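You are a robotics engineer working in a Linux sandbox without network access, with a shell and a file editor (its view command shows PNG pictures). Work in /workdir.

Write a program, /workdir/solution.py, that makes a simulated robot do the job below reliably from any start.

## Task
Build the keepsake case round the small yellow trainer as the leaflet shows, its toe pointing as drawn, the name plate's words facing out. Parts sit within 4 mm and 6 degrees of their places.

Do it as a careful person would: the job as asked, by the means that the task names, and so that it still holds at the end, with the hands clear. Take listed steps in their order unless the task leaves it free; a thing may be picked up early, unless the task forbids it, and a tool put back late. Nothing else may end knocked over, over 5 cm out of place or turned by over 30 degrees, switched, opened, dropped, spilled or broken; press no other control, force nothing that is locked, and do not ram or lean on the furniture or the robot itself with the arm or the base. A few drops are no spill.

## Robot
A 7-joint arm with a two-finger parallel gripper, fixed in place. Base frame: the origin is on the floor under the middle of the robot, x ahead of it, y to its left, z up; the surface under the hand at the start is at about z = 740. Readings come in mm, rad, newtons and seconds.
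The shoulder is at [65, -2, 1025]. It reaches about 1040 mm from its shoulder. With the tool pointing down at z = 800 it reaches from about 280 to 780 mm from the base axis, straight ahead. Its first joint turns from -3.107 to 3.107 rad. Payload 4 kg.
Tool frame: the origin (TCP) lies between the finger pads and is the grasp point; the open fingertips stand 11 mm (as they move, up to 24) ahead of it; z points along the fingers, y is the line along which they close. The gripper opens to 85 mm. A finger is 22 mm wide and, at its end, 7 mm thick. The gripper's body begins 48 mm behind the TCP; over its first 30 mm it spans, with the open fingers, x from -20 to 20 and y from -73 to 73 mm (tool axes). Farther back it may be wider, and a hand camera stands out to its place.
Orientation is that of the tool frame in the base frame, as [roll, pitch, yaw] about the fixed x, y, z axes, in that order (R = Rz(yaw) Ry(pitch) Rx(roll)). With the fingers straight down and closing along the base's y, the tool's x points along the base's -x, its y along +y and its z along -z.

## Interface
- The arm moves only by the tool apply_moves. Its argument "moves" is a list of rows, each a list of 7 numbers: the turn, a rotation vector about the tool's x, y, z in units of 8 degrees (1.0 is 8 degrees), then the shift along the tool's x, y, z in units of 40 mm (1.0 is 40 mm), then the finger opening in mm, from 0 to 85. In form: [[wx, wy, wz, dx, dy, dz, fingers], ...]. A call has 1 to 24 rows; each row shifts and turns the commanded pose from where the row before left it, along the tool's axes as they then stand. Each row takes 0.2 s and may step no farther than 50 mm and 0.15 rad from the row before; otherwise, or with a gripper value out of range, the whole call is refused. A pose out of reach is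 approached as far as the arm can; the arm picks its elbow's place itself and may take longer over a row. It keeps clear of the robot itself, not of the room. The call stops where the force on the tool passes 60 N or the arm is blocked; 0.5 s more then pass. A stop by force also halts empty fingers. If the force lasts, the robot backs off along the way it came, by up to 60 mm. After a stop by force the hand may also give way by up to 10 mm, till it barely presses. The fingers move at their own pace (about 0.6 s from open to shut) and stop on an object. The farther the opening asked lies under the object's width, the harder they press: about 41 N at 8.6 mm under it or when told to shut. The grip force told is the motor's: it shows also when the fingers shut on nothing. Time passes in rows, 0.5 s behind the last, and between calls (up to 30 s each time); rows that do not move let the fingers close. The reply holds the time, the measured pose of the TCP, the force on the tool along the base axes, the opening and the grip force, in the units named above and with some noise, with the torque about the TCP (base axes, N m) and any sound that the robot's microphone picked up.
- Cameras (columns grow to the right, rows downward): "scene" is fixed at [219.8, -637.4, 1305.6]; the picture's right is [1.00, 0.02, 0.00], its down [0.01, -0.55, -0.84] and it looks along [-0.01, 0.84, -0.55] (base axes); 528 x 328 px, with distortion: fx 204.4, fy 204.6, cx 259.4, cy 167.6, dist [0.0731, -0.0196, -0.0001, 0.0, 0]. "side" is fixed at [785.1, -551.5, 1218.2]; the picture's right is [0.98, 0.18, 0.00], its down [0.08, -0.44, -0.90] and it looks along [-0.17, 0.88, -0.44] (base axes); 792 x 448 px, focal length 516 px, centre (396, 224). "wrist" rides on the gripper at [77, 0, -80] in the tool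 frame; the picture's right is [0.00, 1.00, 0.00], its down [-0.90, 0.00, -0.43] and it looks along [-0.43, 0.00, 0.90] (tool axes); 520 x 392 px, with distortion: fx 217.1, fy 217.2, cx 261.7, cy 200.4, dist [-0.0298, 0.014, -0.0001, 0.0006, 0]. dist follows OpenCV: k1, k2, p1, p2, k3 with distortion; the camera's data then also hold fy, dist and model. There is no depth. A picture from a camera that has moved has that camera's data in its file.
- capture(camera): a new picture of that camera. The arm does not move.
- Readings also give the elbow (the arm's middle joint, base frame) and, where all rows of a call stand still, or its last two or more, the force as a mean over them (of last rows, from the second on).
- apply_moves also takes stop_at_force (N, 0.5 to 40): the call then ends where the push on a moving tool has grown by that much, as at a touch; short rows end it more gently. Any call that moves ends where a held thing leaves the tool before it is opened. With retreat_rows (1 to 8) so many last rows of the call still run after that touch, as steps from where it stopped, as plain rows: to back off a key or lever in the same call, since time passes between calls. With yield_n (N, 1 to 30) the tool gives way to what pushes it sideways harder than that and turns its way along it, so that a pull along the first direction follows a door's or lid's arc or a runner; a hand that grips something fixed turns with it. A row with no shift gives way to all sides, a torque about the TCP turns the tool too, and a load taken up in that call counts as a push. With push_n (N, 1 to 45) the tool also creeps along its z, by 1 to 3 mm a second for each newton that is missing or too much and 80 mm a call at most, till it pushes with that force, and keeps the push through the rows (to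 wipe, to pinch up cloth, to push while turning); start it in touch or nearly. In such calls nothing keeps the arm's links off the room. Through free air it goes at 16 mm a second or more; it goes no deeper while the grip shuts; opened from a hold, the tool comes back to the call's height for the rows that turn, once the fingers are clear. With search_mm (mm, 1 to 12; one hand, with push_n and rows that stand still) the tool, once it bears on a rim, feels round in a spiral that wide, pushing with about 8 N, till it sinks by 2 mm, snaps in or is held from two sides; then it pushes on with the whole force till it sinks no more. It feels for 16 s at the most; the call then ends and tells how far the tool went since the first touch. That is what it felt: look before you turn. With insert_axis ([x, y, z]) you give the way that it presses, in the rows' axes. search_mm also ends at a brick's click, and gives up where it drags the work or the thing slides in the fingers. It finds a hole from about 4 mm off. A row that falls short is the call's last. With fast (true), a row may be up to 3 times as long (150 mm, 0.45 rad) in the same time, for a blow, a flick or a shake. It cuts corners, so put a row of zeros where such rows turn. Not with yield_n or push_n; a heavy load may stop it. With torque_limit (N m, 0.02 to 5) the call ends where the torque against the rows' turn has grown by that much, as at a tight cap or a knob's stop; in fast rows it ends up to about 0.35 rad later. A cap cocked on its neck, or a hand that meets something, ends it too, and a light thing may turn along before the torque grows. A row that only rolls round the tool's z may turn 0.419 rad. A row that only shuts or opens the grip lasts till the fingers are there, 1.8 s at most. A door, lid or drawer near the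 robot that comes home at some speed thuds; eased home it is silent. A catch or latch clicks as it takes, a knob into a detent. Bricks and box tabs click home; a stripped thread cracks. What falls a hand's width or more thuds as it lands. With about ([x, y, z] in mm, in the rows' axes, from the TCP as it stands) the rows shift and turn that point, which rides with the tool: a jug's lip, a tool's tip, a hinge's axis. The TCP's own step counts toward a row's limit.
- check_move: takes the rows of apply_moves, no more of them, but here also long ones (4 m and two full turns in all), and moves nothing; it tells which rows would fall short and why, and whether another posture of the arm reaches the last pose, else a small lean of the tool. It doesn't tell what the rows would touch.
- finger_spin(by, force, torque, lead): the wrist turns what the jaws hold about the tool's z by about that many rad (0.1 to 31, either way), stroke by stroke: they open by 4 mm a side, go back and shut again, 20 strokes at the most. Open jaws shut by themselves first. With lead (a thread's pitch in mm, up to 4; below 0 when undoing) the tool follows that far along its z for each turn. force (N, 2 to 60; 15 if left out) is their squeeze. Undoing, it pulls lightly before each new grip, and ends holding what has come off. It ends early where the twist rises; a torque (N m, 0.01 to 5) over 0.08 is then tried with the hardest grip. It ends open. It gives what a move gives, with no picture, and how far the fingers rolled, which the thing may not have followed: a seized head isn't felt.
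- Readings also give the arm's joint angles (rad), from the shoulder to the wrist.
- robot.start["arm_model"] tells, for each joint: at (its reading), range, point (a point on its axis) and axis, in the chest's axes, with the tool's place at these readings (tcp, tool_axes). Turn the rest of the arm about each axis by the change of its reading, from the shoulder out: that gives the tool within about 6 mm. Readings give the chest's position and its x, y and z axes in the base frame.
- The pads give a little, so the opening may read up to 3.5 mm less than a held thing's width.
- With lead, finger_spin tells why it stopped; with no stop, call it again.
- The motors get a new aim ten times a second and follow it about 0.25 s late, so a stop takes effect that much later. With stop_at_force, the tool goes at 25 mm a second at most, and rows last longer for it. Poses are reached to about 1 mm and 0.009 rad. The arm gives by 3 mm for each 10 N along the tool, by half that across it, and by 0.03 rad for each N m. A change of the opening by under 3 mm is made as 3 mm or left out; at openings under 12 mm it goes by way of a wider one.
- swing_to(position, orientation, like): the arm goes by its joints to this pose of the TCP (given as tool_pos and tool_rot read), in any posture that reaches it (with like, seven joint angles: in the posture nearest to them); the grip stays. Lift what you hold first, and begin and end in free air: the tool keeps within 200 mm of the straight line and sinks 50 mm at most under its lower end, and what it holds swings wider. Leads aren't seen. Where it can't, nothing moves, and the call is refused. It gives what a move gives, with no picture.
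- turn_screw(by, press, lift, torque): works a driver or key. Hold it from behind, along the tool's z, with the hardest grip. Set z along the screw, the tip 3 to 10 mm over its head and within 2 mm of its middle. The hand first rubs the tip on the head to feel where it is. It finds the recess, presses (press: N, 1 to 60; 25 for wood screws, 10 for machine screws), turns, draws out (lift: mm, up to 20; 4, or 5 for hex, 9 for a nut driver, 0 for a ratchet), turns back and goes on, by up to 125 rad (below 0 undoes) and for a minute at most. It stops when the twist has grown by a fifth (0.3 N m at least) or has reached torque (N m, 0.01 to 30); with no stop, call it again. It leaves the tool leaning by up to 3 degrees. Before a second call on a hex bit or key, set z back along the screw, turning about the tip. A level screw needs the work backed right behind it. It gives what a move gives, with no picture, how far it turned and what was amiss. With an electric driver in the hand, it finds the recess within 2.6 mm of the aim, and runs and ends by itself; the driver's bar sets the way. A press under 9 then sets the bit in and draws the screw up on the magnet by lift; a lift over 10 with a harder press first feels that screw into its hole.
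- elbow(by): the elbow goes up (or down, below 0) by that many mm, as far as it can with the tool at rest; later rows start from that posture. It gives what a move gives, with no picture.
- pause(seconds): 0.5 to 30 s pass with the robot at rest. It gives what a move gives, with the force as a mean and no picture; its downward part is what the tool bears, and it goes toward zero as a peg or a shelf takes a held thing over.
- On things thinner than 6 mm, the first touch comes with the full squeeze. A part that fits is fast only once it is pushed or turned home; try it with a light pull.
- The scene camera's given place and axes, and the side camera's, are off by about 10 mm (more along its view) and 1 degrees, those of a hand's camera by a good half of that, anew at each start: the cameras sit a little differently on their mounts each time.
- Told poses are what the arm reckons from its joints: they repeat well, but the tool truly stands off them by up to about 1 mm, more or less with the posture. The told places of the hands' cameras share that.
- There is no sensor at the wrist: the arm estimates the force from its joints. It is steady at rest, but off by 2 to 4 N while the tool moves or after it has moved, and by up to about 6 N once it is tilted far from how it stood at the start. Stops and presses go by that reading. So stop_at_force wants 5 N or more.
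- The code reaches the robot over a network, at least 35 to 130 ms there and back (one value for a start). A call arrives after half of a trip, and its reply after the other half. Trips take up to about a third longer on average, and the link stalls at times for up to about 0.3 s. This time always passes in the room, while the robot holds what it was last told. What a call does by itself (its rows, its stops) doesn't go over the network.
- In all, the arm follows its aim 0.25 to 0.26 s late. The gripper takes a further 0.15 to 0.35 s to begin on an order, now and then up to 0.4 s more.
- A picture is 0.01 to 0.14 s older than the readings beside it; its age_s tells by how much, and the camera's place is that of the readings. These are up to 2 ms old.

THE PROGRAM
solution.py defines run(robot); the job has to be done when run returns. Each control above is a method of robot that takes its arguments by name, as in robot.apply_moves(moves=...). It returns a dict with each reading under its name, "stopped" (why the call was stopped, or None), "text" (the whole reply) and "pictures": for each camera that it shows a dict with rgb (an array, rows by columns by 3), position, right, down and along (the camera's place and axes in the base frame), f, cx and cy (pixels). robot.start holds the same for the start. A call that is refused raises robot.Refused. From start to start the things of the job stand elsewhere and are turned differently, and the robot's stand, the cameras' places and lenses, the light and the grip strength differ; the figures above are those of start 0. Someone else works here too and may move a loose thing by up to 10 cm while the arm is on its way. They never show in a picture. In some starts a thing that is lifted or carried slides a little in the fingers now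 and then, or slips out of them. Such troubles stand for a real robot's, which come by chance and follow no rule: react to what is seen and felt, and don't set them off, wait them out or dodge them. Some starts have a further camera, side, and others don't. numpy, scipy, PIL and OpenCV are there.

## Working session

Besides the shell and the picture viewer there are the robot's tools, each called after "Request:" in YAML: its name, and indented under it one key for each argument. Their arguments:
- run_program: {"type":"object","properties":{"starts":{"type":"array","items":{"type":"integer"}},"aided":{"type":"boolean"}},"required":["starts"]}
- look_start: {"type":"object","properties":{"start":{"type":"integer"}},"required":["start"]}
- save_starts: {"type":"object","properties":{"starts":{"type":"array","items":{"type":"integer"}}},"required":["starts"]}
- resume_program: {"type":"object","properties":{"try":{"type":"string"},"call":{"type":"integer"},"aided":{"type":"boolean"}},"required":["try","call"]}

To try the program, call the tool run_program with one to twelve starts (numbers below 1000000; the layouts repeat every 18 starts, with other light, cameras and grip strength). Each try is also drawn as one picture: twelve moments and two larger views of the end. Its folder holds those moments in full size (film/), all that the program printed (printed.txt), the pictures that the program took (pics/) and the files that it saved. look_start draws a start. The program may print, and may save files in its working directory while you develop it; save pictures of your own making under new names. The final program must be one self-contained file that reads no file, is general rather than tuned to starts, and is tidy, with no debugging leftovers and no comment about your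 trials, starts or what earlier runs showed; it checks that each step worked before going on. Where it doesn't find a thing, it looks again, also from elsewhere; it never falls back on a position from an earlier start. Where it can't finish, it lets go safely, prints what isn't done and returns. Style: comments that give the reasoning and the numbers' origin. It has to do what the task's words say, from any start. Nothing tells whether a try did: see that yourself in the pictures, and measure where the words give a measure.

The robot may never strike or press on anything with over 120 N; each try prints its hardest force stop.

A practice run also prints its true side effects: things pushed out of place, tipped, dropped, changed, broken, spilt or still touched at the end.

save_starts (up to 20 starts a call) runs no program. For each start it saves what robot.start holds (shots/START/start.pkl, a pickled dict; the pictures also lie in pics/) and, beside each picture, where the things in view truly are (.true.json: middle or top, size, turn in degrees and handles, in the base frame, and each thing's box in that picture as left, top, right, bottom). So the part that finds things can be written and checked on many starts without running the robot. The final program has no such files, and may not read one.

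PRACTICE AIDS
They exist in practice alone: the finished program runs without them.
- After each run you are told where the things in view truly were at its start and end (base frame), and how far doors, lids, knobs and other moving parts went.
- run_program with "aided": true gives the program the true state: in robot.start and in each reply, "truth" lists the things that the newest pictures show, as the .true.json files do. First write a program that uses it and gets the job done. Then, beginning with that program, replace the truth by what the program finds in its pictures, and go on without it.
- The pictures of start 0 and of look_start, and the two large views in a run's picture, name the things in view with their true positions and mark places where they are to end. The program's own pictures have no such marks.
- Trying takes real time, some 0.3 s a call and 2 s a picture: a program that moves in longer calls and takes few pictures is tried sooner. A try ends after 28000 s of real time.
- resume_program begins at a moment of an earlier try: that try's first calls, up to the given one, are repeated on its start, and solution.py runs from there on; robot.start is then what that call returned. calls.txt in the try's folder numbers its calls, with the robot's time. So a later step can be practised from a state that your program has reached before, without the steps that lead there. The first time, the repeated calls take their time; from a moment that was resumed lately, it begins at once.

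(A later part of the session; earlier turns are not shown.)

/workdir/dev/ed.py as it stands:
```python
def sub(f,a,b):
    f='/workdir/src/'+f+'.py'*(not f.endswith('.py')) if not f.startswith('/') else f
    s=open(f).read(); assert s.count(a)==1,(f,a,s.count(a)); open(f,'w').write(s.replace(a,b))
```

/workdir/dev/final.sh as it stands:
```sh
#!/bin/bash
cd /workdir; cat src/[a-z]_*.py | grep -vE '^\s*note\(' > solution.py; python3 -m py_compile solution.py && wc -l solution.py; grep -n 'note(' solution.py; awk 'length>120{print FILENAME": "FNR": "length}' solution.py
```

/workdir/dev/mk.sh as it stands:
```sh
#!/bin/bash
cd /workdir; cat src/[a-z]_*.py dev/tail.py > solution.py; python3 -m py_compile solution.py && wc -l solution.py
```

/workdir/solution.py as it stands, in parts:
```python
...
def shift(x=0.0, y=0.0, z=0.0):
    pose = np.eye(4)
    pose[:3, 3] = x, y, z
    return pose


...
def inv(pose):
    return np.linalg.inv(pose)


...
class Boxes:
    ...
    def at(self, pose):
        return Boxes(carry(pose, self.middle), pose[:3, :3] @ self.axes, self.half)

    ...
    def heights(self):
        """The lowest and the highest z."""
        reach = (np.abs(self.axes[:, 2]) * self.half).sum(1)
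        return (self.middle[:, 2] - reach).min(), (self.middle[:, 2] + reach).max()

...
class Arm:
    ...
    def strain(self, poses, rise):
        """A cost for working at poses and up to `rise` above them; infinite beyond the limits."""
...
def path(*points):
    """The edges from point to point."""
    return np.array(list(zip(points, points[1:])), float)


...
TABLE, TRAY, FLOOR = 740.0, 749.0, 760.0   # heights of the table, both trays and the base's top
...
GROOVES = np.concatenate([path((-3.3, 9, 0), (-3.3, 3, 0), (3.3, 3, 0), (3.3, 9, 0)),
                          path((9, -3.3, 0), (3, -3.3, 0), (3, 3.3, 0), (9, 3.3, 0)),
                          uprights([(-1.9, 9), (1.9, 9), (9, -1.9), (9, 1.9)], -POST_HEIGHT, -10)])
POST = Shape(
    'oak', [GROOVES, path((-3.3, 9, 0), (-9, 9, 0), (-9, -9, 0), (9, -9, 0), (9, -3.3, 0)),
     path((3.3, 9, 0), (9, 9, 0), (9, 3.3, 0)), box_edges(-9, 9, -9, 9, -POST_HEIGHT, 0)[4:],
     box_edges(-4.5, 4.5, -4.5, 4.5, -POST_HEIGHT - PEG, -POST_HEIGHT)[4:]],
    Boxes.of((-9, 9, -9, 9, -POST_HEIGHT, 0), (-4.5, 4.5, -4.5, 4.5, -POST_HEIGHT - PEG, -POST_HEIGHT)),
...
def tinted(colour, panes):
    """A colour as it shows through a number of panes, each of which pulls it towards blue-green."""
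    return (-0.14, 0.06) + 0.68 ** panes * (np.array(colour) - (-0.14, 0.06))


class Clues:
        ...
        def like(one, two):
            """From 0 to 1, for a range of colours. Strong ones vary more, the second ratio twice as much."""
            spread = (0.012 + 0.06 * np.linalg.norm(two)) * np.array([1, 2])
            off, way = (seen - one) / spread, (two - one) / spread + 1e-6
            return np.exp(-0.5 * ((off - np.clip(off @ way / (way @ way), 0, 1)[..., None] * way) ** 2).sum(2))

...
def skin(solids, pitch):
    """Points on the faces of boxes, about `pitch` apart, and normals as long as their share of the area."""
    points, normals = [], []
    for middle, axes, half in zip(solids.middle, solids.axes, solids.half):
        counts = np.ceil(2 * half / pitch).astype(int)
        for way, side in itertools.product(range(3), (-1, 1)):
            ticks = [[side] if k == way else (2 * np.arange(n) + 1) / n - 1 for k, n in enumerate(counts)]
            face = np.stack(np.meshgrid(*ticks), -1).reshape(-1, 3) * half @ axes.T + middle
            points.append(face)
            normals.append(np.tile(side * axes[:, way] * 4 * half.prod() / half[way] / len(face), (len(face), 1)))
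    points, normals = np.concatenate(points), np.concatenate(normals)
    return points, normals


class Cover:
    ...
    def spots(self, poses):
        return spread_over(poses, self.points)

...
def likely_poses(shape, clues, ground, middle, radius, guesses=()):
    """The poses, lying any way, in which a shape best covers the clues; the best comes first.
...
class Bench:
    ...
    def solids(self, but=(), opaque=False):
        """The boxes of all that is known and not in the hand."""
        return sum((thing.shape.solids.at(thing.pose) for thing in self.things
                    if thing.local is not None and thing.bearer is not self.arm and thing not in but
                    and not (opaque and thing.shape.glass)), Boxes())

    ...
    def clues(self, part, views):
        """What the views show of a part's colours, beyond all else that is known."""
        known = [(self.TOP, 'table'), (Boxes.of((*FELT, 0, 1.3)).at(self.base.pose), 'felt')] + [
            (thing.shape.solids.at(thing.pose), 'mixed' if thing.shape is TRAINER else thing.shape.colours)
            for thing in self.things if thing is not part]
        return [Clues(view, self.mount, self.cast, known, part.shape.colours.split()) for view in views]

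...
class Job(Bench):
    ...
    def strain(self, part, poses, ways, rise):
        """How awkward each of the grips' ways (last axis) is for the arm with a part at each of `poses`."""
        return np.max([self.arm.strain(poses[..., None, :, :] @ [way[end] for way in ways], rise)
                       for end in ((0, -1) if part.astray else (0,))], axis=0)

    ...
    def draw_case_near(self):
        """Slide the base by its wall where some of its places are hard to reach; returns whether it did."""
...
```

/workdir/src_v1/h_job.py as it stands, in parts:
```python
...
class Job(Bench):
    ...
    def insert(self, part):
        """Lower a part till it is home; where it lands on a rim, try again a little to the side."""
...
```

```bash
cd /workdir && sed -n 1,260p src/h_job.py
```

```text
# --------------------------------------------------------------------------- the job

class Job(Bench):
    """Takes each part from where it stands to its place in the case."""

    LIFT = 28.0    # out of a holder, whose rails are 18 mm high, with room to spare
    HOVER = 18.0   # over the point where a part begins to go in; it may have slid down in the fingers
    SLIDE = 40.0   # the fingers reach 36 mm down a part; beyond that it is out of them
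    # A hole draws a part in from about 1.3 mm off, so these offsets cover some 2.5 mm all round.
    NUDGES = [(0, 0)] + [turn(z=angle)[:2, 0] * 1.5 for angle in (90, 270, 30, 210, 150, 330)]
    # The plate's slot has only 0.7 mm of play. The pads centre the plate along it, but not across.
    FINE_NUDGES = [(0, 0.7 * k) for k in (0, 1, -1, 2, -2, 3, -3, 4, -4, 5, -5)] + NUDGES[3:]

    def __init__(self, robot):
        super().__init__(robot)
        self.slid = np.eye(4)   # how far the base has been slid in all

    # ---- choosing a grip

    def off_and_up(self, part, grip, way, height):
        """The open hand's poses from a grip up to `height`: straight up, or by `way` if the part has fallen."""
        *way, last = way if part.astray else way[:1]
        return way + self.column(last, hand(grip.opening), height)

    def strain(self, part, poses, ways, rise):
        """How awkward each of the grips' ways (last axis) is for the arm with a part at each of `poses`."""
        return np.max([self.arm.strain(poses[..., None, :, :] @ [way[end] for way in ways], rise)
                       for end in ((0, -1) if part.astray else (0,))], axis=0)

    def costs(self, part, grips, goals, entry, start=None):
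        """What it costs to bring a part to each goal by each grip (last axis), taking it at `start`."""
        return ([grip.cost for grip in grips] + self.strain(part, goals, [grip.leaving for grip in grips], entry + self.HOVER)
                + (0 if start is None else self.strain(part, start, [grip.taking for grip in grips], self.LIFT)))

    def choose(self, part, grips, goals, entry, dislike=0.0):
        """Set the cheapest grip that leaves room round the hand at both ends; returns its goal's index."""
        solids, safe = self.solids([part]) + self.TOP, self.safe
        # Round a fallen part, the fingertips have to come close to what it lies on.
        tight, tips = (0.5, shift(z=-3)) if part.astray else (1.5, np.eye(4))

        def room(boxes, poses, least=15.0):
            for pose in poses:
                least = least and min(least, boxes.at(pose).gap(solids, 15))
                least *= least > tight
            return least

        rooms = {part.grip: 15.0} if part is self.held else {
            grip: room(hand(grip.opening), self.off_and_up(part, grip, self.upright(part) @ grip.taking, safe))
            for grip in grips if self.arm.strain(part.pose @ grip.taking[0], self.LIFT) < np.inf}
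        grips, best, choice = [grip for grip in rooms if rooms[grip]], np.inf, None
        if not grips:
            return None
        costs = (self.costs(part, grips, goals, entry, None if part is self.held else part.pose).T + dislike).T
        least = costs + [12 / max(rooms[grip], 2) for grip in grips]
        for goal, k in zip(*np.unravel_index(np.argsort(least, axis=None), least.shape)):
            if least[goal, k] >= best:
                break
            grip = grips[k]
            boxes = hand(grip.opening) + fingers(grip.width).at(tips)
            gap = room(boxes, self.column(goals[goal] @ grip.pose, boxes, safe), rooms[grip])
            gap = gap and room(hand(grip.opening), self.off_and_up(part, grip, goals[goal] @ grip.leaving, safe), gap)
            if gap and costs[goal, k] + 12 / max(gap, 2) < best:
                best, choice, part.grip = costs[goal, k] + 12 / max(gap, 2), goal, grip
        note('plan', part, round(float(best), 1), len(grips), len(goals), part.grip and six_of(part.grip.pose))
        return choice

    def plan(self, part):
        """Choose a grip and a place in the case."""
        choice = self.choose(part, part.grips, self.base.pose @ part.places, part.entry)
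        part.place = None if choice is None else part.places[choice]
        return choice is not None

    def rests(self, part):
        """Where a fallen part can be set down: groups of (poses, how deep it goes in, into what), the upright first.

        A post or the wall stands on its pegs on level ground, a sheet in its holder or its place. A
        sheet can also stand on its end in the holder, and all but a pane can be picked up lying.
        """
        shape, home = part.shape, part.holder.pose @ part.home
        frames, solids = [thing.pose for thing in (self.base, self.rack, self.board)], self.solids([part])

        def level(way, marks=Boxes(), uneven=0.5):
            return Ground(solids + marks, self.base.pose[:3, 3]).level_spots(shape, way, frames, uneven), FREE, None

        def held_in(*angles):
            poses = [shape.turned(home, turn(y=angle) @ turn(z=yaw)) for angle in angles for yaw in (0, 180)]
            return np.array([shift(z=TRAY - shape.solids.at(pose).heights[0]) @ pose for pose in poses]), part.sunk, part.holder

        if shape in (POST, WALL):
            ways = [turn(x=90), turn(x=-90)] + [turn(y=90), turn(y=-90)] * (shape is POST)
            # The wall is too large for most level patches, but can lie across the edge of the base or a tray.
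            return ([level(np.eye(4), BASE_MARKS.at(self.base.pose))] + [level(way) for way in ways]
                    + [level(way, uneven=FLOOR - TABLE + 2) for way in ways if shape is WALL])
        # Stood on a corner, 10 degrees short of its balance, it drops upright between the rails.
        tilt = np.degrees(np.arctan2(*shape.solids.half[0, ::2])) - 10
        return ([held_in(*[up + share * tilt for share in (0, -0.5, 0.5, -1, 1) for up in (0, 180)[:1 + shape.glass]]),
                 (self.base.pose @ part.places, part.entry, self.base)]
                + [held_in(90), held_in(-90)] * (shape is not LONG_PANE)
                + [level(turn(x=angle)) for angle in (90, -90) if shape is PLATE])

    def dislike(self, part, poses, upright):
        """What speaks against each of a group of rests: being far off, aslant, or not yet `upright`."""
        dislike = np.abs(np.linalg.norm(poses[:, :2, 3], axis=1) - 570) / 80 + 3 * (poses is not upright)
        dislike += 8 * (1 - np.abs(poses[:, 2, :3]).max(1)) ** 0.5
        if len(poses) and len(upright) and abs(poses[0, 2, 2]) < 0.5:
            # The arm can't always turn it upright at once; then the grip after this one has to.
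            ground = part.shape.solids.at(poses[0]).heights[0]
            grips = [grip for grip in odd_grips(part)
                     if hand(grip.opening).at(poses[0] @ grip.taking[0]).heights[0] > ground]
            finish = self.costs(part, grips, upright[::1 + len(upright) // 200], FREE).min(0)
            dislike += 10 + (finish + self.strain(part, poses, [grip.taking for grip in grips], self.LIFT)).min(1)
            dislike[alike(poses, part.pose)] = np.inf
        return dislike

    def leads_on(self, part, pose, upright):
        """Whether there is a clear grip by which a part at `pose` could be stood upright."""
        state = part.local, part.bearer, part.grip
        part.put(pose)
        choice = self.choose(part, odd_grips(part), upright[::1 + len(upright) // 200], FREE)
        part.local, part.bearer, part.grip = state
        return choice is not None

    def plan_rest(self, part):
        """Choose a grip and where to set a part down for a new one; returns the latter, as for set_down()."""
        fallen = part.astray and part.holder
        groups = self.rests(part) if fallen else [(part.taken_from[0][None], part.sunk, part.holder)]
        rests = [(pose, entry, holder) for poses, entry, holder in groups for pose in poses]
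        poses, upright = np.array([rest[0] for rest in rests]), groups[0][0]
        dislike = np.concatenate([self.dislike(part, group[0], upright) for group in groups])
        grips = list(odd_grips(part))
        if part.shape.glass and part is not self.held:
            grips += scoops(part, Ground(self.solids([part]), part.pose[:3, 3]))
        for _ in range(20):
            choice = self.choose(part, grips, poses, min(rest[1] for rest in rests), dislike)
            if choice is None:
                break
            if part is self.held or abs(poses[choice, 2, 2]) > 0.5 or self.leads_on(part, poses[choice], upright):
                note('rest', part, six_of(poses[choice]), poses[choice][2, :3], len(part.grip.taking), 'tilt', 180 - tilt_of(part.pose @ part.grip.taking[0]), part.grip.cost)
                return rests[choice]
            dislike[alike(poses, poses[choice])] = np.inf
        raise Stuck(f'no grip on the {part.name} is both within reach and clear')

    def handy_case(self):
        """Where the base should be slid for all its places to be well within reach, if anywhere."""
        case = self.base.pose
        outward = turn(z=self.arm.bearing(case[:3, 3]))[:3, :3]
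        grid = np.arange(-120, 61, 6), np.arange(-30, 31, 15), np.arange(-32, 33, 4)
        moves = np.array(list(itertools.product(*grid)))

        def moved(move):
            return shift(*outward @ (*move[:2], 0)) @ case @ turn(z=move[2])

        cases = np.array([moved(move) for move in moves])
        # A cost of 4 is still easy. A slide may end a step of the grid short, so those count too.
        costs = [self.costs(part, part.grips, cases[:, None] @ part.places, part.entry,
                            None if part.astray else part.pose).min((1, 2))
                 for part in self.parts if part.bearer is not self.base]
        strain = np.clip(np.array(costs) - 4, 0, 100).sum(0)
        strain = maximum_filter(strain.reshape([len(ticks) for ticks in grid]), (3, 1, 3)).ravel()
        effort = moves.any(1) + np.hypot(moves[:, 0], moves[:, 1]) / 60 + np.abs(moves[:, 2]) / 40
        # Beyond 5 cm or 30 degrees in all, the base would count as out of place: only as a last resort.
        whole = self.slid @ inv(case) @ cases
        effort += 20 * ((np.hypot(whole[:, 0, 3], whole[:, 1, 3]) > 44) | (whole[:, 0, 0] < np.cos(np.radians(26))))
        solids = self.solids([self.base] + [part for part in self.parts if part.bearer is self.base])
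        for move in moves[np.argsort(strain + effort)]:
            if not move.any():
                return None
            if min(BASE.solids.at(moved(move * share)).gap(solids) for share in (1, 0.5)) > 6:
                return moved(move)

    # ---- taking

    def locate(self, part):
        """Measure a part where it stands, after making sure of what it stands in; returns the views."""
        for _ in range(0 if part.astray else 3):
            if part.holder and part.bearer is part.holder:
                part.put(part.holder.pose @ part.home, part.holder)
            point, yaw = part.shape.solids.at(part.pose).middle[0], yaw_of(part.pose)
            if part.bearer is None:
                views = self.look_round(point)
            else:
                views = [self.look_at(point, [yaw - 90, yaw + 90], -45 if part.shape is PLATE else 0)]
            if part.bearer is None or self.confirm(part.bearer, views):
                # What has been put back may stand anywhere along its slot.
                fit = max((self.settle(part, views, part.pose @ shift(x), 3)
                           for x in ((0, -9, 9, -18, 18) if part.taken_from else (0,))), key=lambda fit: fit.support)
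                note('located', part, fit)
                if fit.good:
                    part.put(fit.pose, part.bearer)
                    if part.shape is PLATE and self.faces_back(part, views[0]):
                        part.put(part.pose @ turn(z=180), part.bearer)
                    part.lost_at = None
                    return views
                if part.lost_at is not None:
                    break
            if not self.find_again(part.bearer or part):
                break
        return self.seek(part)

    def faces_back(self, plate, view):
        """Whether the words are on the plate's +y side: they stand on grey, its back is bare brass."""
        side = np.sign(carry(inv(plate.pose), view.eye(self.mount))[1])
        face = [[(x, 1.5 * side, z) for x in range(-20, 21, 2)] for z in range(-15, -6, 2)]
        yellow = np.median(sample(chroma(view), view.pixels(carry(plate.pose, face), self.mount))[..., 1])
        note('brass', side, round(float(yellow - self.cast[1]), 2), carry(inv(plate.pose), view.eye(self.mount)))
        return (yellow - self.cast[1] > 0.6) == (side < 0)

    def upright(self, part):
        """A part's pose once the pads have squared it: a leaning sheet stands up on its foot."""
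        if part.shape is LID or part.astray:
            return part.pose
        foot = part.pose @ part.shape.foot
        return shift(*foot[:3, 3]) @ turn(z=yaw_of(foot)) @ inv(part.shape.foot)

    def grasp(self, part, views):
        """Close the fingers on a part by the chosen grip."""
        arm, grip = self.arm, part.grip
        above = part.shape.solids.at(part.pose).heights[1] + 15
        arm.fingers(grip.opening)
        self.travel(self.off_and_up(part, grip, self.upright(part) @ grip.taking, above)[-1])
        if not part.astray:
            # A last look, from close by: it may have been moved while the arm was on its way.
            view = self.shoot()
            fit = self.fit(part, views + [view], hunt=2)
            near = self.fit(part, [view], fit.pose, hunt=0)
            note('before the grip', part, fit, near)
            if not (fit.good and near.support > 0.8 * part.shape.enough):
                part.miss()
                raise Trouble(f'the {part.name} is no longer where it was seen')
            part.put(fit.pose, part.bearer)
        way = self.off_and_up(part, grip, self.upright(part) @ grip.taking, above)
        stopped = arm.line(*way[::-1], speed=40, stop_at_force=12 if part.shape.glass and part.astray else 8)
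        # Next to a fallen part, the fingertips may well touch what it lies on.
        if not stopped or np.linalg.norm(arm.pose[:3, 3] - way[0][:3, 3]) < 3:
            arm.fingers(max(0, grip.width - 15))
            arm.rest_a_moment()
        gap = arm.gap
        if not grip.holds(gap):
            arm.fingers(grip.opening)
            reached = np.argmin([np.linalg.norm((pose - arm.pose)[:3, 3]) for pose in way])
            self.checked(arm.line(*way[reached + 1:], speed=50))
            part.miss()
            raise Trouble(f'the fingers stand {gap} mm apart at the {part.name}' + f' ({stopped})' * bool(stopped))
        if part.bearer is not self.base:
            part.taken_from = self.upright(part), part.bearer
        # The pads centre the part and square it; only in their plane does it stay as it stood.
        off = six_of(inv(arm.pose) @ way[0]) * (1, 0, 1, 0, 1, 0)
        part.put(arm.pose @ step(off) @ inv(grip.pose), arm)

    def pick(self, part, views):
        """Take a part and lift it clear of what it stood in."""
        self.grasp(part, views)
        fit = self.in_hand(part, self.shoot())
        part.as_gripped = fit.change[:6] if fit.support > 0.6 else np.zeros(6)
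        note('gripped', part, self.arm.gap, fit)
        clear = part.shape.solids.at(part.pose).heights[0] + self.LIFT
        self.checked(self.arm.line(*self.column(self.arm.aim, part.shape.solids.at(part.local), clear), speed=30))

    # ---- placing
```

```bash
cd /workdir && sed -n 261,520p src/h_job.py
```

```text
    def in_hand(self, part, view):
        """Fit a held part: it can slide and turn in the plane of the pads."""
        frame = view.tool @ shift(z=fingertip(part.grip.width) - 11)
        return Fit(part.shape.edges, part.shape.solids, view.tool @ part.local, Boxes(), [view], self.mount,
                   frame, (3, 0.3, 3, 0.3, 3, 0.3), hunt=4)

    def follow_slide(self, part):
        """Allow for a slide in the fingers. Set against the fit at the grip, the model's errors cancel."""
        fit = self.in_hand(part, self.shoot())
        slide = (fit.change[:6] - part.as_gripped) * (1, 0, 1, 0, 1, 0)
        note('in hand', part, slide, fit)
        if fit.support > 0.6 and (np.abs(slide) > 1 + 2 * fit.doubt[:6]).any():
            note('SLID', part, slide)
            part.put(fit.frame @ step(slide) @ inv(fit.frame) @ part.pose, self.arm)

    def follow_turn(self, trainer):
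        """Allow for the pinch on its round heel having turned the trainer, as it does by up to 4 degrees."""
        view, heel = self.shoot(), trainer.pose @ HEEL
        # Meanwhile it is squashed by 10 to 20 % between the fingers, and bulges by 2 %.
        squashes = [inv(trainer.local) @ np.diag([1.02, length, 1.02, 1]) @ trainer.local
                    for length in np.arange(0.8, 0.93, 0.02)]
        fit = max((Fit(carry(squash, TRAINER.edges), TRAINER.solids, trainer.pose, self.solids(opaque=True), [view],
                       self.mount, heel, (2, 0.7, 0.7, 0.5, 0.7, 2), hunt=3) for squash in squashes),
                  key=lambda fit: fit.support)
        if fit.support > TRAINER.enough:
            trainer.put(heel @ turn(z=fit.change[5]) @ inv(heel) @ trainer.pose, self.arm)
        note('in hand', trainer, fit)

    def see(self, thing, sides=(-90, 90)):
        """A view of the base or a tray from over its middle, in which it is measured."""
        for _ in range(2):
            view = self.look_at(thing.pose[:3, 3], yaw_of(thing.pose) + np.array(sides))
            if self.confirm(thing, [view]):
                return view
            self.find_again(thing)
        raise Trouble(f'the {thing.name} is not seen')

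    def hover(self, part):
        """Bring a part over its place, and measure the case from there unless the lid hides it."""
        for _ in range(4):
            if not self.plan(part):
                raise Trouble(f'the {part.name} does not reach its place in this grip')
            self.travel(shift(z=part.entry + self.HOVER) @ self.base.pose @ part.place @ inv(part.local))
            view = self.shoot()
            note('hover', part)
            self.checked(None)
            if part.shape is LID or self.confirm(self.base, [self.past_the_load(view)]):
                return
            self.find_again(self.base)
        raise Trouble('the case is not seen from over its place')

    def lower(self, goal, speed):
        """Move a held part till it is there or meets something; the reading is up to 4 N off."""
        self.arm.line(goal, speed=speed, stop_at_force=9)
        self.checked(None)

    def feel_down(self, part, place, entry, aside, clear):
        """Go `aside` of a place at the height `clear`, and down till the part rests; returns its height."""
        arm = self.arm
        goal = place @ shift(*aside) @ inv(part.local)

        def height():
            return part.pose[2, 3] - place[2, 3]

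        if height() < clear:
            self.checked(arm.line(shift(z=goal[2, 3] + clear - arm.aim[2, 3]) @ arm.aim, speed=20))
        self.lower(shift(z=clear) @ goal, 15)
        arm.rest_a_moment()
        # The joints stop a little short of their aim, and stay so on the way down.
        goal = shift(*(arm.aim - arm.pose)[:2, 3] * 0.7) @ goal
        self.lower(shift(z=max(entry - 7, -3)) @ goal, 8)
        if entry > 7 and (not arm.reading['stopped'] or height() < entry / 2):
            # 3 mm beyond its place the arm presses with about 5 N.
            self.lower(shift(z=-3) @ goal, 20 if entry > 20 else 8)
        note('felt', part, np.array(aside), height(), arm.force)
        return height()

    def seat(self, part, place, entry):
        """Put a held part `entry` deep into a place; where it lands on the rim, try a little aside."""
        home = min(entry / 2, 20)
        height = self.feel_down(part, place, entry, (0, 0), entry + self.HOVER - 5)
        if height < -2.3 and entry < FREE:
            raise Trouble(f'the {part.name} finds nothing to rest on')
        if height < home:
            return
        # It is on the rim, or it is home and has slid down in the fingers: a touch well beside the
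        # opening, where there is only rim, tells by how much.
        most = height if height < self.SLIDE else max(height - entry, 0)
        slide = self.feel_down(part, place, entry, (0, -6), entry + most + 4) - entry
        part.put(shift(z=-np.clip(slide, 0, self.SLIDE)) @ part.pose, self.arm)
        nudges = self.FINE_NUDGES if part.shape is PLATE else self.NUDGES
        if not any(self.feel_down(part, place, entry, nudge, entry + 4) < home for nudge in nudges):
            raise Trouble(f'the {part.name} does not go in')

    def release(self, part, pose, bearer):
        """Let go of a part that rests at `pose`, and rise clear of it."""
        arm, grip = self.arm, part.grip
        part.put(pose, bearer)
        arm.fingers(grip.width + 12)
        way, clear = arm.aim @ inv(grip.pose) @ grip.leaving, part.shape.solids.at(pose).heights[1] + 25
        self.checked(arm.line(*self.off_and_up(part, grip, way, clear), speed=50))

    def verify(self, part):
        """See that a part sits in its place, with a millimetre and two degrees to spare."""
        views = [self.see(self.base)]
        # A pane barely shows there; but it was felt to go down its whole height between the posts.
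        if part.shape.glass:
            return
        for last in (False, True):
            fit = self.fit(part, views)
            off = six_of(inv(part.pose) @ fit.pose)
            note('placed', part, fit, off)
            if fit.good and np.linalg.norm(off[:3]) < 3 and np.linalg.norm(off[3:]) < 4:
                return
            if not last:
                views.append(self.see(self.base, (0, 180)))
        if fit.good:
            part.put(fit.pose, self.base)
        raise Trouble(f'the {part.name} is not seen in its place')

    def set_down(self, part, pose, entry, holder):
        """Set a held part down for a new grip. A holder is measured first, as it may have been pushed."""
        if holder:
            local = inv(holder.pose) @ pose
            self.see(holder)
            pose = holder.pose @ local
        self.travel(shift(z=entry + self.SLIDE) @ pose @ inv(part.local))
        self.seat(part, pose, entry)
        self.release(part, pose, holder)
        # A pane is the same both ways up, so one that stands level in the rack is as the kit had it.
        if part.shape.glass and holder is self.rack and abs(pose[2, 2]) > 0.999:
            part.astray = False

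    def put_back(self):
        self.set_down(self.held, *self.plan_rest(self.held))

    def draw_case_near(self):
        """Slide the base by its wall where some of its places are hard to reach; returns whether it did."""
        wall = self.parts[0]
        goal = self.handy_case() if wall.bearer is self.base else None
        if goal is None:
            return False
        note('handy', six_of(inv(self.base.pose) @ goal))
        views = self.locate(wall)
        if self.choose(wall, wall.grips, (goal @ wall.place)[None], 0) is None:
            return False
        self.grasp(wall, views)
        before = self.base.pose
        self.arm.line(goal @ inv(before) @ self.arm.aim, speed=15, stop_at_force=20)
        case = wall.pose @ inv(wall.place)
        self.base.put(shift(*case[:2, 3], FLOOR) @ turn(z=yaw_of(case)))
        self.release(wall, self.base.pose @ wall.place, self.base)
        # The wall twists in the fingers, so the base lags behind.
        self.see(self.base)
        self.slid = self.slid @ inv(before) @ self.base.pose
        note('slid', six_of(self.slid))
        return True

    def take(self, part):
        """Get a part into the hand by a grip that will do for its place."""
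        # The case is best moved while it is still empty.
        for _ in range(2 * (part is self.parts[1] and not part.taken_from)):
            if not self.draw_case_near():
                break
        for _ in range(4):
            if part.shape is LID and part.taken_from:   # in the hand, it will hide the case
                self.see(self.base)
            views = self.locate(part)
            if tilt_of(part.pose) < 40 and self.plan(part):
                return self.pick(part, views)
            if part.astray and part.holds:
                rest = self.plan_rest(part)
                self.pick(part, views)
                self.set_down(part, *rest)
            elif not self.draw_case_near():
                break
        raise Trouble(f'no grip on the {part.name} will do for its place')

    def build_in(self, part, attempts=7):
        """One step of the leaflet; after a trouble it goes on from whatever state things are in."""
        second_go = False
        for _ in range(attempts):
            try:
                # What has failed twice in one grip gets a new one; a pane does so at once, as the
                # camera sees it edge-on and can't tell whether it has turned in the fingers.
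                if self.held and (second_go or part.shape.glass or part.grip not in part.grips):
                    self.put_back()
                second_go = self.held is part
                if not second_go:
                    self.take(part)
                self.hover(part)
                if part.shape is TRAINER:
                    self.follow_turn(part)
                elif second_go or part.shape is LID:   # which goes in too little for a slide to be felt
                    self.follow_slide(part)
                self.seat(part, self.base.pose @ part.place, part.entry)
                part.astray = False
                self.release(part, self.base.pose @ part.place, self.base)
                return self.verify(part)
            except Trouble as trouble:
                print(f'Trouble with the {part.name}: {trouble}.')
        raise Stuck(f'the {part.name} could not be put in')

    def disturbed(self):
        """The parts that have to be put in again after a fall: only the trainer stands loose in the case."""
        trainer = next(part for part in self.parts if part.shape is TRAINER)
        shaken, self.shaken = self.shaken, False
        try:
            if shaken and trainer.bearer is self.base and self.parts[-1].bearer is not self.base:
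                self.verify(trainer)
        except Trouble as trouble:
            print(f'After the fall, {trouble}.')
            return [trainer]
        return []

    def stand_clear(self):
        """Leave nothing in the hand, and the hand above everything."""
        arm = self.arm
        try:
            if self.held:
                self.put_back()
        except Stuck as trouble:
            print(f'While clearing up: {trouble}.')
        if self.held:
            # It is lowered onto whatever is under it; past the table's edge it is better kept.
            fall = TABLE - 10 - self.load().at(arm.aim).heights[0]
            if arm.line(shift(z=fall) @ arm.aim, speed=25, stop_at_force=9):
                arm.fingers(self.held.grip.opening)
                self.held.put(self.held.pose)
        arm.line(*self.column(arm.aim, self.load(), self.safe + 10)[1:])


def run(robot):
    job = Job(robot)
    to_do = list(job.parts)
    try:
        job.survey()
        while to_do:
            job.build_in(to_do[0])
            to_do[:1] = job.disturbed()
        print('The case is built.')
    except Stuck as trouble:
        print(f'Stopped: {trouble}. Not in place: {", ".join(part.name for part in to_do)}.')
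    job.stand_clear()
```

```bash
cd /workdir && cat src/[a-z]_*.py | grep -vE '^\s*note\(' | awk 'length>120{print NR": "length": "$0}'; echo; grep -h -E ' slid:| handy:' runs/0[23]*/log.txt 2>/dev/null | head -60; ls runs | tail -20; cat dev/ed.py; cat dev/lg.sh
```

```text
966: 128:                + [((0, 0, z), heading, 60, 0, beyond) for z in (-10, -15, -20) for heading in (90, 270) for beyond in (99, 2.3)]
1043: 122:             return np.maximum(bare * plain, glazed * like(tinted(colour, 1.5 * panes), tinted(colour, 1.4 + 1.5 * panes)))
1196: 122:             steps = random.normal(size=(count, 6)) * (random.random((count, 6)) < 0.5) * random.lognormal(size=(count, 1))
1217: 123:         if len(starts) < 4 and all(np.linalg.norm(spots[:, None] - other, axis=2).min(1).max() > 5 for _, other in starts):
1288: 127:         return 25 + max([TRAY + 118] + [TABLE + 225 if part.lost_at is not None else part.shape.solids.at(part.pose).heights[1]
1578: 122:             poses, cover = likely_poses(shape, clues + self.clues(part, near), ground, middle, 60, [*poses[:3], *guesses])
1627: 126:         return ([grip.cost for grip in grips] + self.strain(part, goals, [grip.leaving for grip in grips], entry + self.HOVER)
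1681: 128:             return np.array([shift(z=TRAY - shape.solids.at(pose).heights[0]) @ pose for pose in poses]), part.sunk, part.holder

 126.0 v11 handy: [ 0.  0.  0.  0.  0. -0.]
 136.7 v11 handy: [ 0. -0.  0.  0.  0.  0.]
 125.0 v11 handy: [0. 0. 0. 0. 0. 0.]
 143.6 v11 handy: [-0.  0.  0.  0.  0. -0.]
 126.6 v11 handy: [-38.8   16.09   0.     0.     0.     8.  ]
 123.7 v11 handy: [ 0.  0.  0.  0.  0. -0.]
 261.0 v21 handy: [-0. -0.  0.  0.  0.  0.]
 270.1 v21 handy: [-0.  0.  0.  0.  0. -8.]
 159.8 v14 handy: [ 0. -0.  0.  0.  0.  0.]
 398.2 v29 handy: [-0.  0.  0.  0.  0.  0.]
 130.3 v11 handy: [ 0.  0.  0.  0.  0. -0.]
 459.6 v36 handy: [0. 0. 0. 0. 0. 0.]
 130.0 v11 handy: [ 0.  0.  0.  0.  0. -0.]
 126.3 v11 handy: [-0.  0.  0.  0.  0.  0.]
 129.0 v11 handy: [ 0.  0.  0.  0.  0. -0.]
 129.0 v11 handy: [  0.  -0.   0.   0.   0. -20.]
 124.7 v11 handy: [0. 0. 0. 0. 0. 0.]
 124.7 v11 handy: [-44.3   18.48   0.     0.     0.     0.  ]
 128.7 v11 handy: [23.07 -6.62  0.    0.    0.   20.  ]
 124.5 v11 handy: [-41.78   4.26   0.     0.     0.   -24.  ]
 130.8 v11 handy: [ 0. -0. -0.  0.  0. -0.]
 150.5 v12 handy: [  0.  -0.   0.   0.   0. -20.]
 193.7 v15 slid: [  0.13  -0.2    0.     0.     0.   -18.31]
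 156.7 v12 handy: [-41.82   3.88   0.     0.     0.   -24.  ]
 193.1 v15 slid: [-36.77   1.85   0.     0.     0.   -20.31]
 193.1 v15 handy: [-5.8  -1.53  0.    0.    0.   -4.  ]
 224.9 v18 slid: [-40.91   1.42   0.     0.     0.   -23.18]
 135.9 v12 handy: [ 0.  0.  0.  0.  0. 24.]
 171.1 v15 slid: [-0.35 -1.18  0.    0.    0.   22.4 ]
 130.2 v12 handy: [-31.08  28.25   0.     0.     0.    -0.  ]
 162.9 v15 slid: [-31.08  27.51   0.     0.     0.     0.52]
 242.4 v19 handy: [ 0. -0.  0.  0.  0. -8.]
 283.4 v22 slid: [ 0.81  0.46  0.    0.    0.   -6.17]
 152.7 v12 handy: [  6.     0.11   0.     0.     0.   -20.  ]
 196.3 v15 slid: [  4.89   0.4    0.     0.     0.   -17.95]
 131.9 v12 handy: [-44.32  18.44   0.     0.     0.    -0.  ]
 165.6 v15 slid: [-42.75  18.68   0.     0.     0.     0.67]
 165.6 v15 handy: [ -0.38 -16.15   0.     0.     0.    16.  ]
 199.2 v18 slid: [-45.08   2.79   0.     0.     0.    15.39]
 134.8 v12 handy: [23.06 -6.64  0.    0.    0.   20.  ]
 168.9 v15 slid: [20.39 -7.5   0.    0.    0.   18.73]
 130.6 v12 handy: [-41.79   4.21   0.     0.     0.   -24.  ]
 165.7 v15 slid: [-38.46   3.42   0.     0.     0.   -22.58]
 134.9 v12 handy: [ 0.  0.  0.  0.  0. 24.]
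 170.2 v15 slid: [-3.28 -1.16  0.    0.    0.   19.35]
 133.4 v12 handy: [ 0.  0.  0.  0.  0. -8.]
 173.9 v15 slid: [ 2.39  0.31  0.    0.    0.   -6.14]
 129.1 v12 handy: [-44.32  18.44   0.     0.     0.     0.  ]
 163.0 v15 slid: [-42.79  17.82   0.     0.     0.     0.55]
 163.0 v15 handy: [ -0.37 -16.15   0.     0.     0.    20.  ]
 197.7 v18 slid: [-44.66   1.62   0.     0.     0.    19.34]
 134.0 v12 handy: [ 0. -0.  0.  0.  0. 24.]
 169.7 v15 slid: [-1.13  0.35  0.    0.    0.   22.64]
 237.2 v21 handy: [-31.13  28.19   0.     0.     0.     0.  ]
 269.5 v24 slid: [-30.82  28.23   0.     0.     0.     0.23]
 243.8 v21 handy: [23.07 -6.6   0.    0.    0.   20.  ]
 278.1 v24 slid: [20.25 -7.63  0.    0.    0.   18.74]
 156.0 v12 handy: [ 0. -0.  0.  0.  0. -8.]
 198.8 v15 slid: [ 1.07  0.52  0.    0.    0.   -6.1 ]
 138.3 v12 handy: [  0.  -0.   0.   0.   0. -20.]
028_start83
028_start85
028_start91
029_start91
030_start91
031_start91
032_start5
033_start5
034_start100
034_start101
034_start102
034_start103
034_start104
034_start105
034_start106
034_start107
034_start108
034_start109
034_start110
034_start111
def sub(f,a,b):
    f='/workdir/src/'+f+'.py'*(not f.endswith('.py')) if not f.startswith('/') else f
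    s=open(f).read(); assert s.count(a)==1,(f,a,s.count(a)); open(f,'w').write(s.replace(a,b))
#!/bin/bash
# lg.sh run pattern [n]
grep -E "$2" /workdir/runs/$1/log.txt | sed -e 's/±\[[^]]*\]//g' -e 's/  */ /g' -e 's/TRUE-EST/E/g' -e 's/\[ /[/g' | cut -c1-${4:-210} | head -${3:-60}
```

```bash
cd /workdir && cp -r src src_v10 && cat > /tmp/e1.py <<'EOF'
import sys; sys.path.insert(0,'dev')
from ed import sub
sub('h_job','''        # Beyond 5 cm or 30 degrees in all, the base would count as out of place: only as a last resort.
        whole = self.slid @ inv(case) @ cases
        effort += 20 * ((np.hypot(whole[:, 0, 3], whole[:, 1, 3]) > 44) | (whole[:, 0, 0] < np.cos(np.radians(26))))
''','''        # In all, the base has to stay within 5 cm and 30 degrees of where it stood.
        whole = self.slid @ inv(case) @ cases
        too_far = (np.hypot(whole[:, 0, 3], whole[:, 1, 3]) > 44) | (whole[:, 0, 0] < np.cos(np.radians(26)))
        effort[too_far & moves.any(1)] = np.inf
''')
sub('f_things','''               + [((0, 0, z), heading, 60, 0, beyond) for z in (-10, -15, -20) for heading in (90, 270) for beyond in (99, 2.3)]
''','''               + [((0, 0, z), heading, 60, 0, beyond)
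                  for z in (-10, -15, -20) for heading in (90, 270) for beyond in (99, 2.3)]
''')
sub('f_zlost','''            return np.maximum(bare * plain, glazed * like(tinted(colour, 1.5 * panes), tinted(colour, 1.4 + 1.5 * panes)))
''','''            through = like(tinted(colour, 1.5 * panes), tinted(colour, 1.4 + 1.5 * panes))
            return np.maximum(bare * plain, glazed * through)
''')
sub('f_zlost','''            steps = random.normal(size=(count, 6)) * (random.random((count, 6)) < 0.5) * random.lognormal(size=(count, 1))
''','''            steps = random.normal(size=(count, 6)) * (random.random((count, 6)) < 0.5)
            steps *= random.lognormal(size=(count, 1))
''')
sub('f_zlost','''        if len(starts) < 4 and all(np.linalg.norm(spots[:, None] - other, axis=2).min(1).max() > 5 for _, other in starts):
''','''        apart = [np.linalg.norm(spots[:, None] - other, axis=2).min(1).max() for _, other in starts]
        if len(starts) < 4 and min(apart, default=np.inf) > 5:
''')
sub('g_bench','''        return 25 + max([TRAY + 118] + [TABLE + 225 if part.lost_at is not None else part.shape.solids.at(part.pose).heights[1]
                                        for part in self.parts if part.local is not None and part is not self.held])
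''','''        tops = [TABLE + 225 if part.lost_at is not None else part.shape.solids.at(part.pose).heights[1]
                for part in self.parts if part.local is not None and part is not self.held]
        return 25 + max([TRAY + 118] + tops)
''')
sub('g_bench','''            poses, cover = likely_poses(shape, clues + self.clues(part, near), ground, middle, 60, [*poses[:3], *guesses])
''','''            clues += self.clues(part, near)
            poses, cover = likely_poses(shape, clues, ground, middle, 60, [*poses[:3], *guesses])
''')
sub('h_job','''        return ([grip.cost for grip in grips] + self.strain(part, goals, [grip.leaving for grip in grips], entry + self.HOVER)
                + (0 if start is None else self.strain(part, start, [grip.taking for grip in grips], self.LIFT)))
''','''        placing = self.strain(part, goals, [grip.leaving for grip in grips], entry + self.HOVER)
        taking = 0 if start is None else self.strain(part, start, [grip.taking for grip in grips], self.LIFT)
        return [grip.cost for grip in grips] + placing + taking
''')
sub('h_job','''            return np.array([shift(z=TRAY - shape.solids.at(pose).heights[0]) @ pose for pose in poses]), part.sunk, part.holder
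''','''            poses = [shift(z=TRAY - shape.solids.at(pose).heights[0]) @ pose for pose in poses]
            return np.array(poses), part.sunk, part.holder
''')
sub('h_job','''        # The case is best moved while it is still empty.
        for _ in range(2 * (part is self.parts[1] and not part.taken_from)):
            if not self.draw_case_near():
                break
''','''        # The case is best moved as soon as the wall is in; as it lags, that may take a second go.
        if part is self.parts[1] and not part.taken_from and self.draw_case_near():
            self.draw_case_near()
''')
sub('f_things','''    'oak', [GROOVES, path((-3.3, 9, 0), (-9, 9, 0), (-9, -9, 0), (9, -9, 0), (9, -3.3, 0)),
     path(''','''    'oak',
    [GROOVES, path((-3.3, 9, 0), (-9, 9, 0), (-9, -9, 0), (9, -9, 0), (9, -3.3, 0)),
     path(''')
sub('f_zlost','''    points, normals = np.concatenate(points), np.concatenate(normals)
    return points, normals
''','''    return np.concatenate(points), np.concatenate(normals)
''')
EOF
python3 /tmp/e1.py && bash dev/final.sh && cp solution.py dev/final_035.py && cat dev/exp_res.py dev/mkr.sh; ls dev
```

```text
2093 solution.py

# ---- practice only: go on from a moment of an earlier try
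def _rebuild(robot,run,view,name):
    V=_pk.load(open(f'/workdir/runs/{run}/views.pkl','rb')); k=int(run.split('start')[1])
    robot.start=_pk.load(open(f'/workdir/shots/{k%18}/start.pkl','rb'))
    job=Job(robot); T=V[view]['things']; job.mount=V[view]['mount']
    job.arm.rest_a_moment(); job.arm.aim=job.arm.pose; job.arm.opening=max(job.arm.gap,20)
    job.cast=table_chroma([View(v['pic']['wrist'],v['tool'],v['gap']) for v in V[:4]])
    for t in job.things: t.put(T[t.name])
    for p in job.parts:
        if p.name==name: part=p; p.astray=p.doubtful=True; p.taken_from=(p.holder.pose@p.home,p.holder) if p.holder else (p.pose,None)
        elif any(np.abs(job.base.pose@q-p.pose).max()<3 for q in p.places): p.put(p.pose,job.base); p.place=p.places[0]
        elif p.holder and np.abs(p.holder.pose@p.home-p.pose).max()<5: p.put(p.pose,p.holder)
    if hasattr(job,'mind_the_room'): job.mind_the_room()
    return job,part
def _truth(job,part,tag=''):
    job.shoot(); c=(part.pose@part.shape.middle)[:3,3]
    L=sorted([t for t in _D['last_truth'] if t['name']==_NAMES[part.name]],key=lambda t:np.linalg.norm(t['centre']-c))
    print(tag,[(t['centre'],t['yaw'],t['tilt']) for t in L[:1]],'F',job.arm.force,'gap',job.arm.gap)
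#!/bin/bash
cd /workdir; (cat src/[a-z]_*.py dev/tail.py dev/exp_res.py dev/$1.py; echo "CASE=$2") > solution.py; python3 -m py_compile solution.py
F018.pkl
F020.pkl
F024.pkl
Ms.pkl
Ms2.pkl
P018.pkl
P020.pkl
P024.pkl
cal0.py
cal1.py
d.py
drop.py
ed.py
exp_drop.py
exp_mech.py
exp_raise.py
exp_rec.py
exp_res.py
exp_step.py
felt.py
final.sh
final_028.py
final_035.py
lg.sh
load5.py
lost.py
m1.pkl
mk.sh
mkr.sh
mkx.sh
mont.py
motion.py
off.py
plan.py
r.py
reg.py
resc.py
shoe3d.py
shoeC.pkl
sk.py
slides.py
t.py
tail.py
top.py
vis0.py
vw.py
why.py
```

```bash
cd /workdir && bash dev/mk.sh
```

```text
2175 solution.py
```

Request:
run_program:
  starts: [111,105]
  aided: true

```text
start 111: the program ran to its end; ended at 743 s after 396 calls; force stops 0; side effects: none; picture: runs/035_start111/film.png
truly, at the start (base frame, mm): oak case base middle [609.0, 335.0, 750.0], turned -133.0 degrees; case back wall middle [354.0, 511.0, 809.0], turned 58.0 degrees; grooved post middle [687.0, 67.0, 809.0], turned -36.0 degrees; grooved post middle [736.0, 32.0, 809.0], turned -36.0 degrees; small yellow trainer middle [789.0, 154.0, 785.0], turned 54.0 degrees; short pane middle [435.0, 379.0, 799.0], turned 58.0 degrees; short pane middle [509.0, 498.0, 799.0], turned 58.0 degrees; long pane middle [412.0, 475.0, 799.0], turned 58.0 degrees; name plate middle [680.0, 7.0, 764.0], turned -36.0 degrees; oak case lid middle [915.0, 2.0, 767.0], turned -156.0 degrees
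truly, at the end (base frame, mm): oak case base middle [588.0, 323.0, 750.0], turned -115.0 degrees; case back wall middle [643.0, 297.0, 804.0], turned -115.0 degrees; grooved post middle [600.0, 442.0, 804.0], turned -115.0 degrees; grooved post middle [504.0, 237.0, 804.0], turned -24.0 degrees; small yellow trainer middle [598.0, 318.0, 797.0], turned -115.0 degrees; short pane middle [645.0, 421.0, 810.0], turned -25.0 degrees; short pane middle [550.0, 215.0, 810.0], turned -25.0 degrees; long pane middle [552.0, 340.0, 810.0], turned 65.0 degrees; name plate middle [528.0, 350.0, 767.0], turned -115.0 degrees; oak case lid middle [597.0, 318.0, 870.0], turned -115.0 degrees; pane rack middle [414.0, 474.0, 753.0], turned -32.0 degrees; leaflet middle [873.0, 459.0, 873.0], turned -50.0 degrees; case lid board middle [816.0, 67.0, 752.0], turned -36.0 degrees
Trouble with the right pane: the right pane does not go in.
The case is built.
cpu 48

start 105: the program ran to its end; ended at 621 s after 305 calls; force stops 0; side effects: none; picture: runs/035_start105/film.png
truly, at the start (base frame, mm): oak case base middle [413.0, 326.0, 750.0], turned -114.0 degrees; case back wall middle [165.0, 571.0, 809.0], turned 51.0 degrees; grooved post middle [481.0, 155.0, 809.0], turned -45.0 degrees; grooved post middle [524.0, 113.0, 809.0], turned -45.0 degrees; small yellow trainer middle [595.0, 225.0, 785.0], turned 45.0 degrees; short pane middle [229.0, 430.0, 799.0], turned 51.0 degrees; short pane middle [317.0, 539.0, 799.0], turned 51.0 degrees; long pane middle [218.0, 528.0, 799.0], turned 51.0 degrees; name plate middle [465.0, 97.0, 764.0], turned -45.0 degrees; oak case lid middle [690.0, 57.0, 767.0], turned -120.0 degrees; pane rack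 middle [220.0, 527.0, 753.0], turned -39.0 degrees
truly, at the end (base frame, mm): oak case base middle [414.0, 327.0, 750.0], turned -114.0 degrees; case back wall middle [469.0, 302.0, 804.0], turned -114.0 degrees; grooved post middle [424.0, 446.0, 804.0], turned -114.0 degrees; grooved post middle [332.0, 239.0, 804.0], turned -25.0 degrees; small yellow trainer middle [424.0, 323.0, 797.0], turned -114.0 degrees; short pane middle [469.0, 426.0, 810.0], turned -24.0 degrees; short pane middle [377.0, 219.0, 810.0], turned -24.0 degrees; long pane middle [378.0, 342.0, 810.0], turned 66.0 degrees; name plate middle [354.0, 353.0, 767.0], turned -114.0 degrees; oak case lid middle [423.0, 322.0, 870.0], turned -114.0 degrees; leaflet middle [639.0, 537.0, 873.0], turned -37.0 degrees; pane rack middle [220.0, 527.0, 753.0], turned -39.0 degrees; case lid board middle [609.0, 134.0, 752.0], turned -45.0 degrees
SLID lid
The case is built.
cpu 44
```

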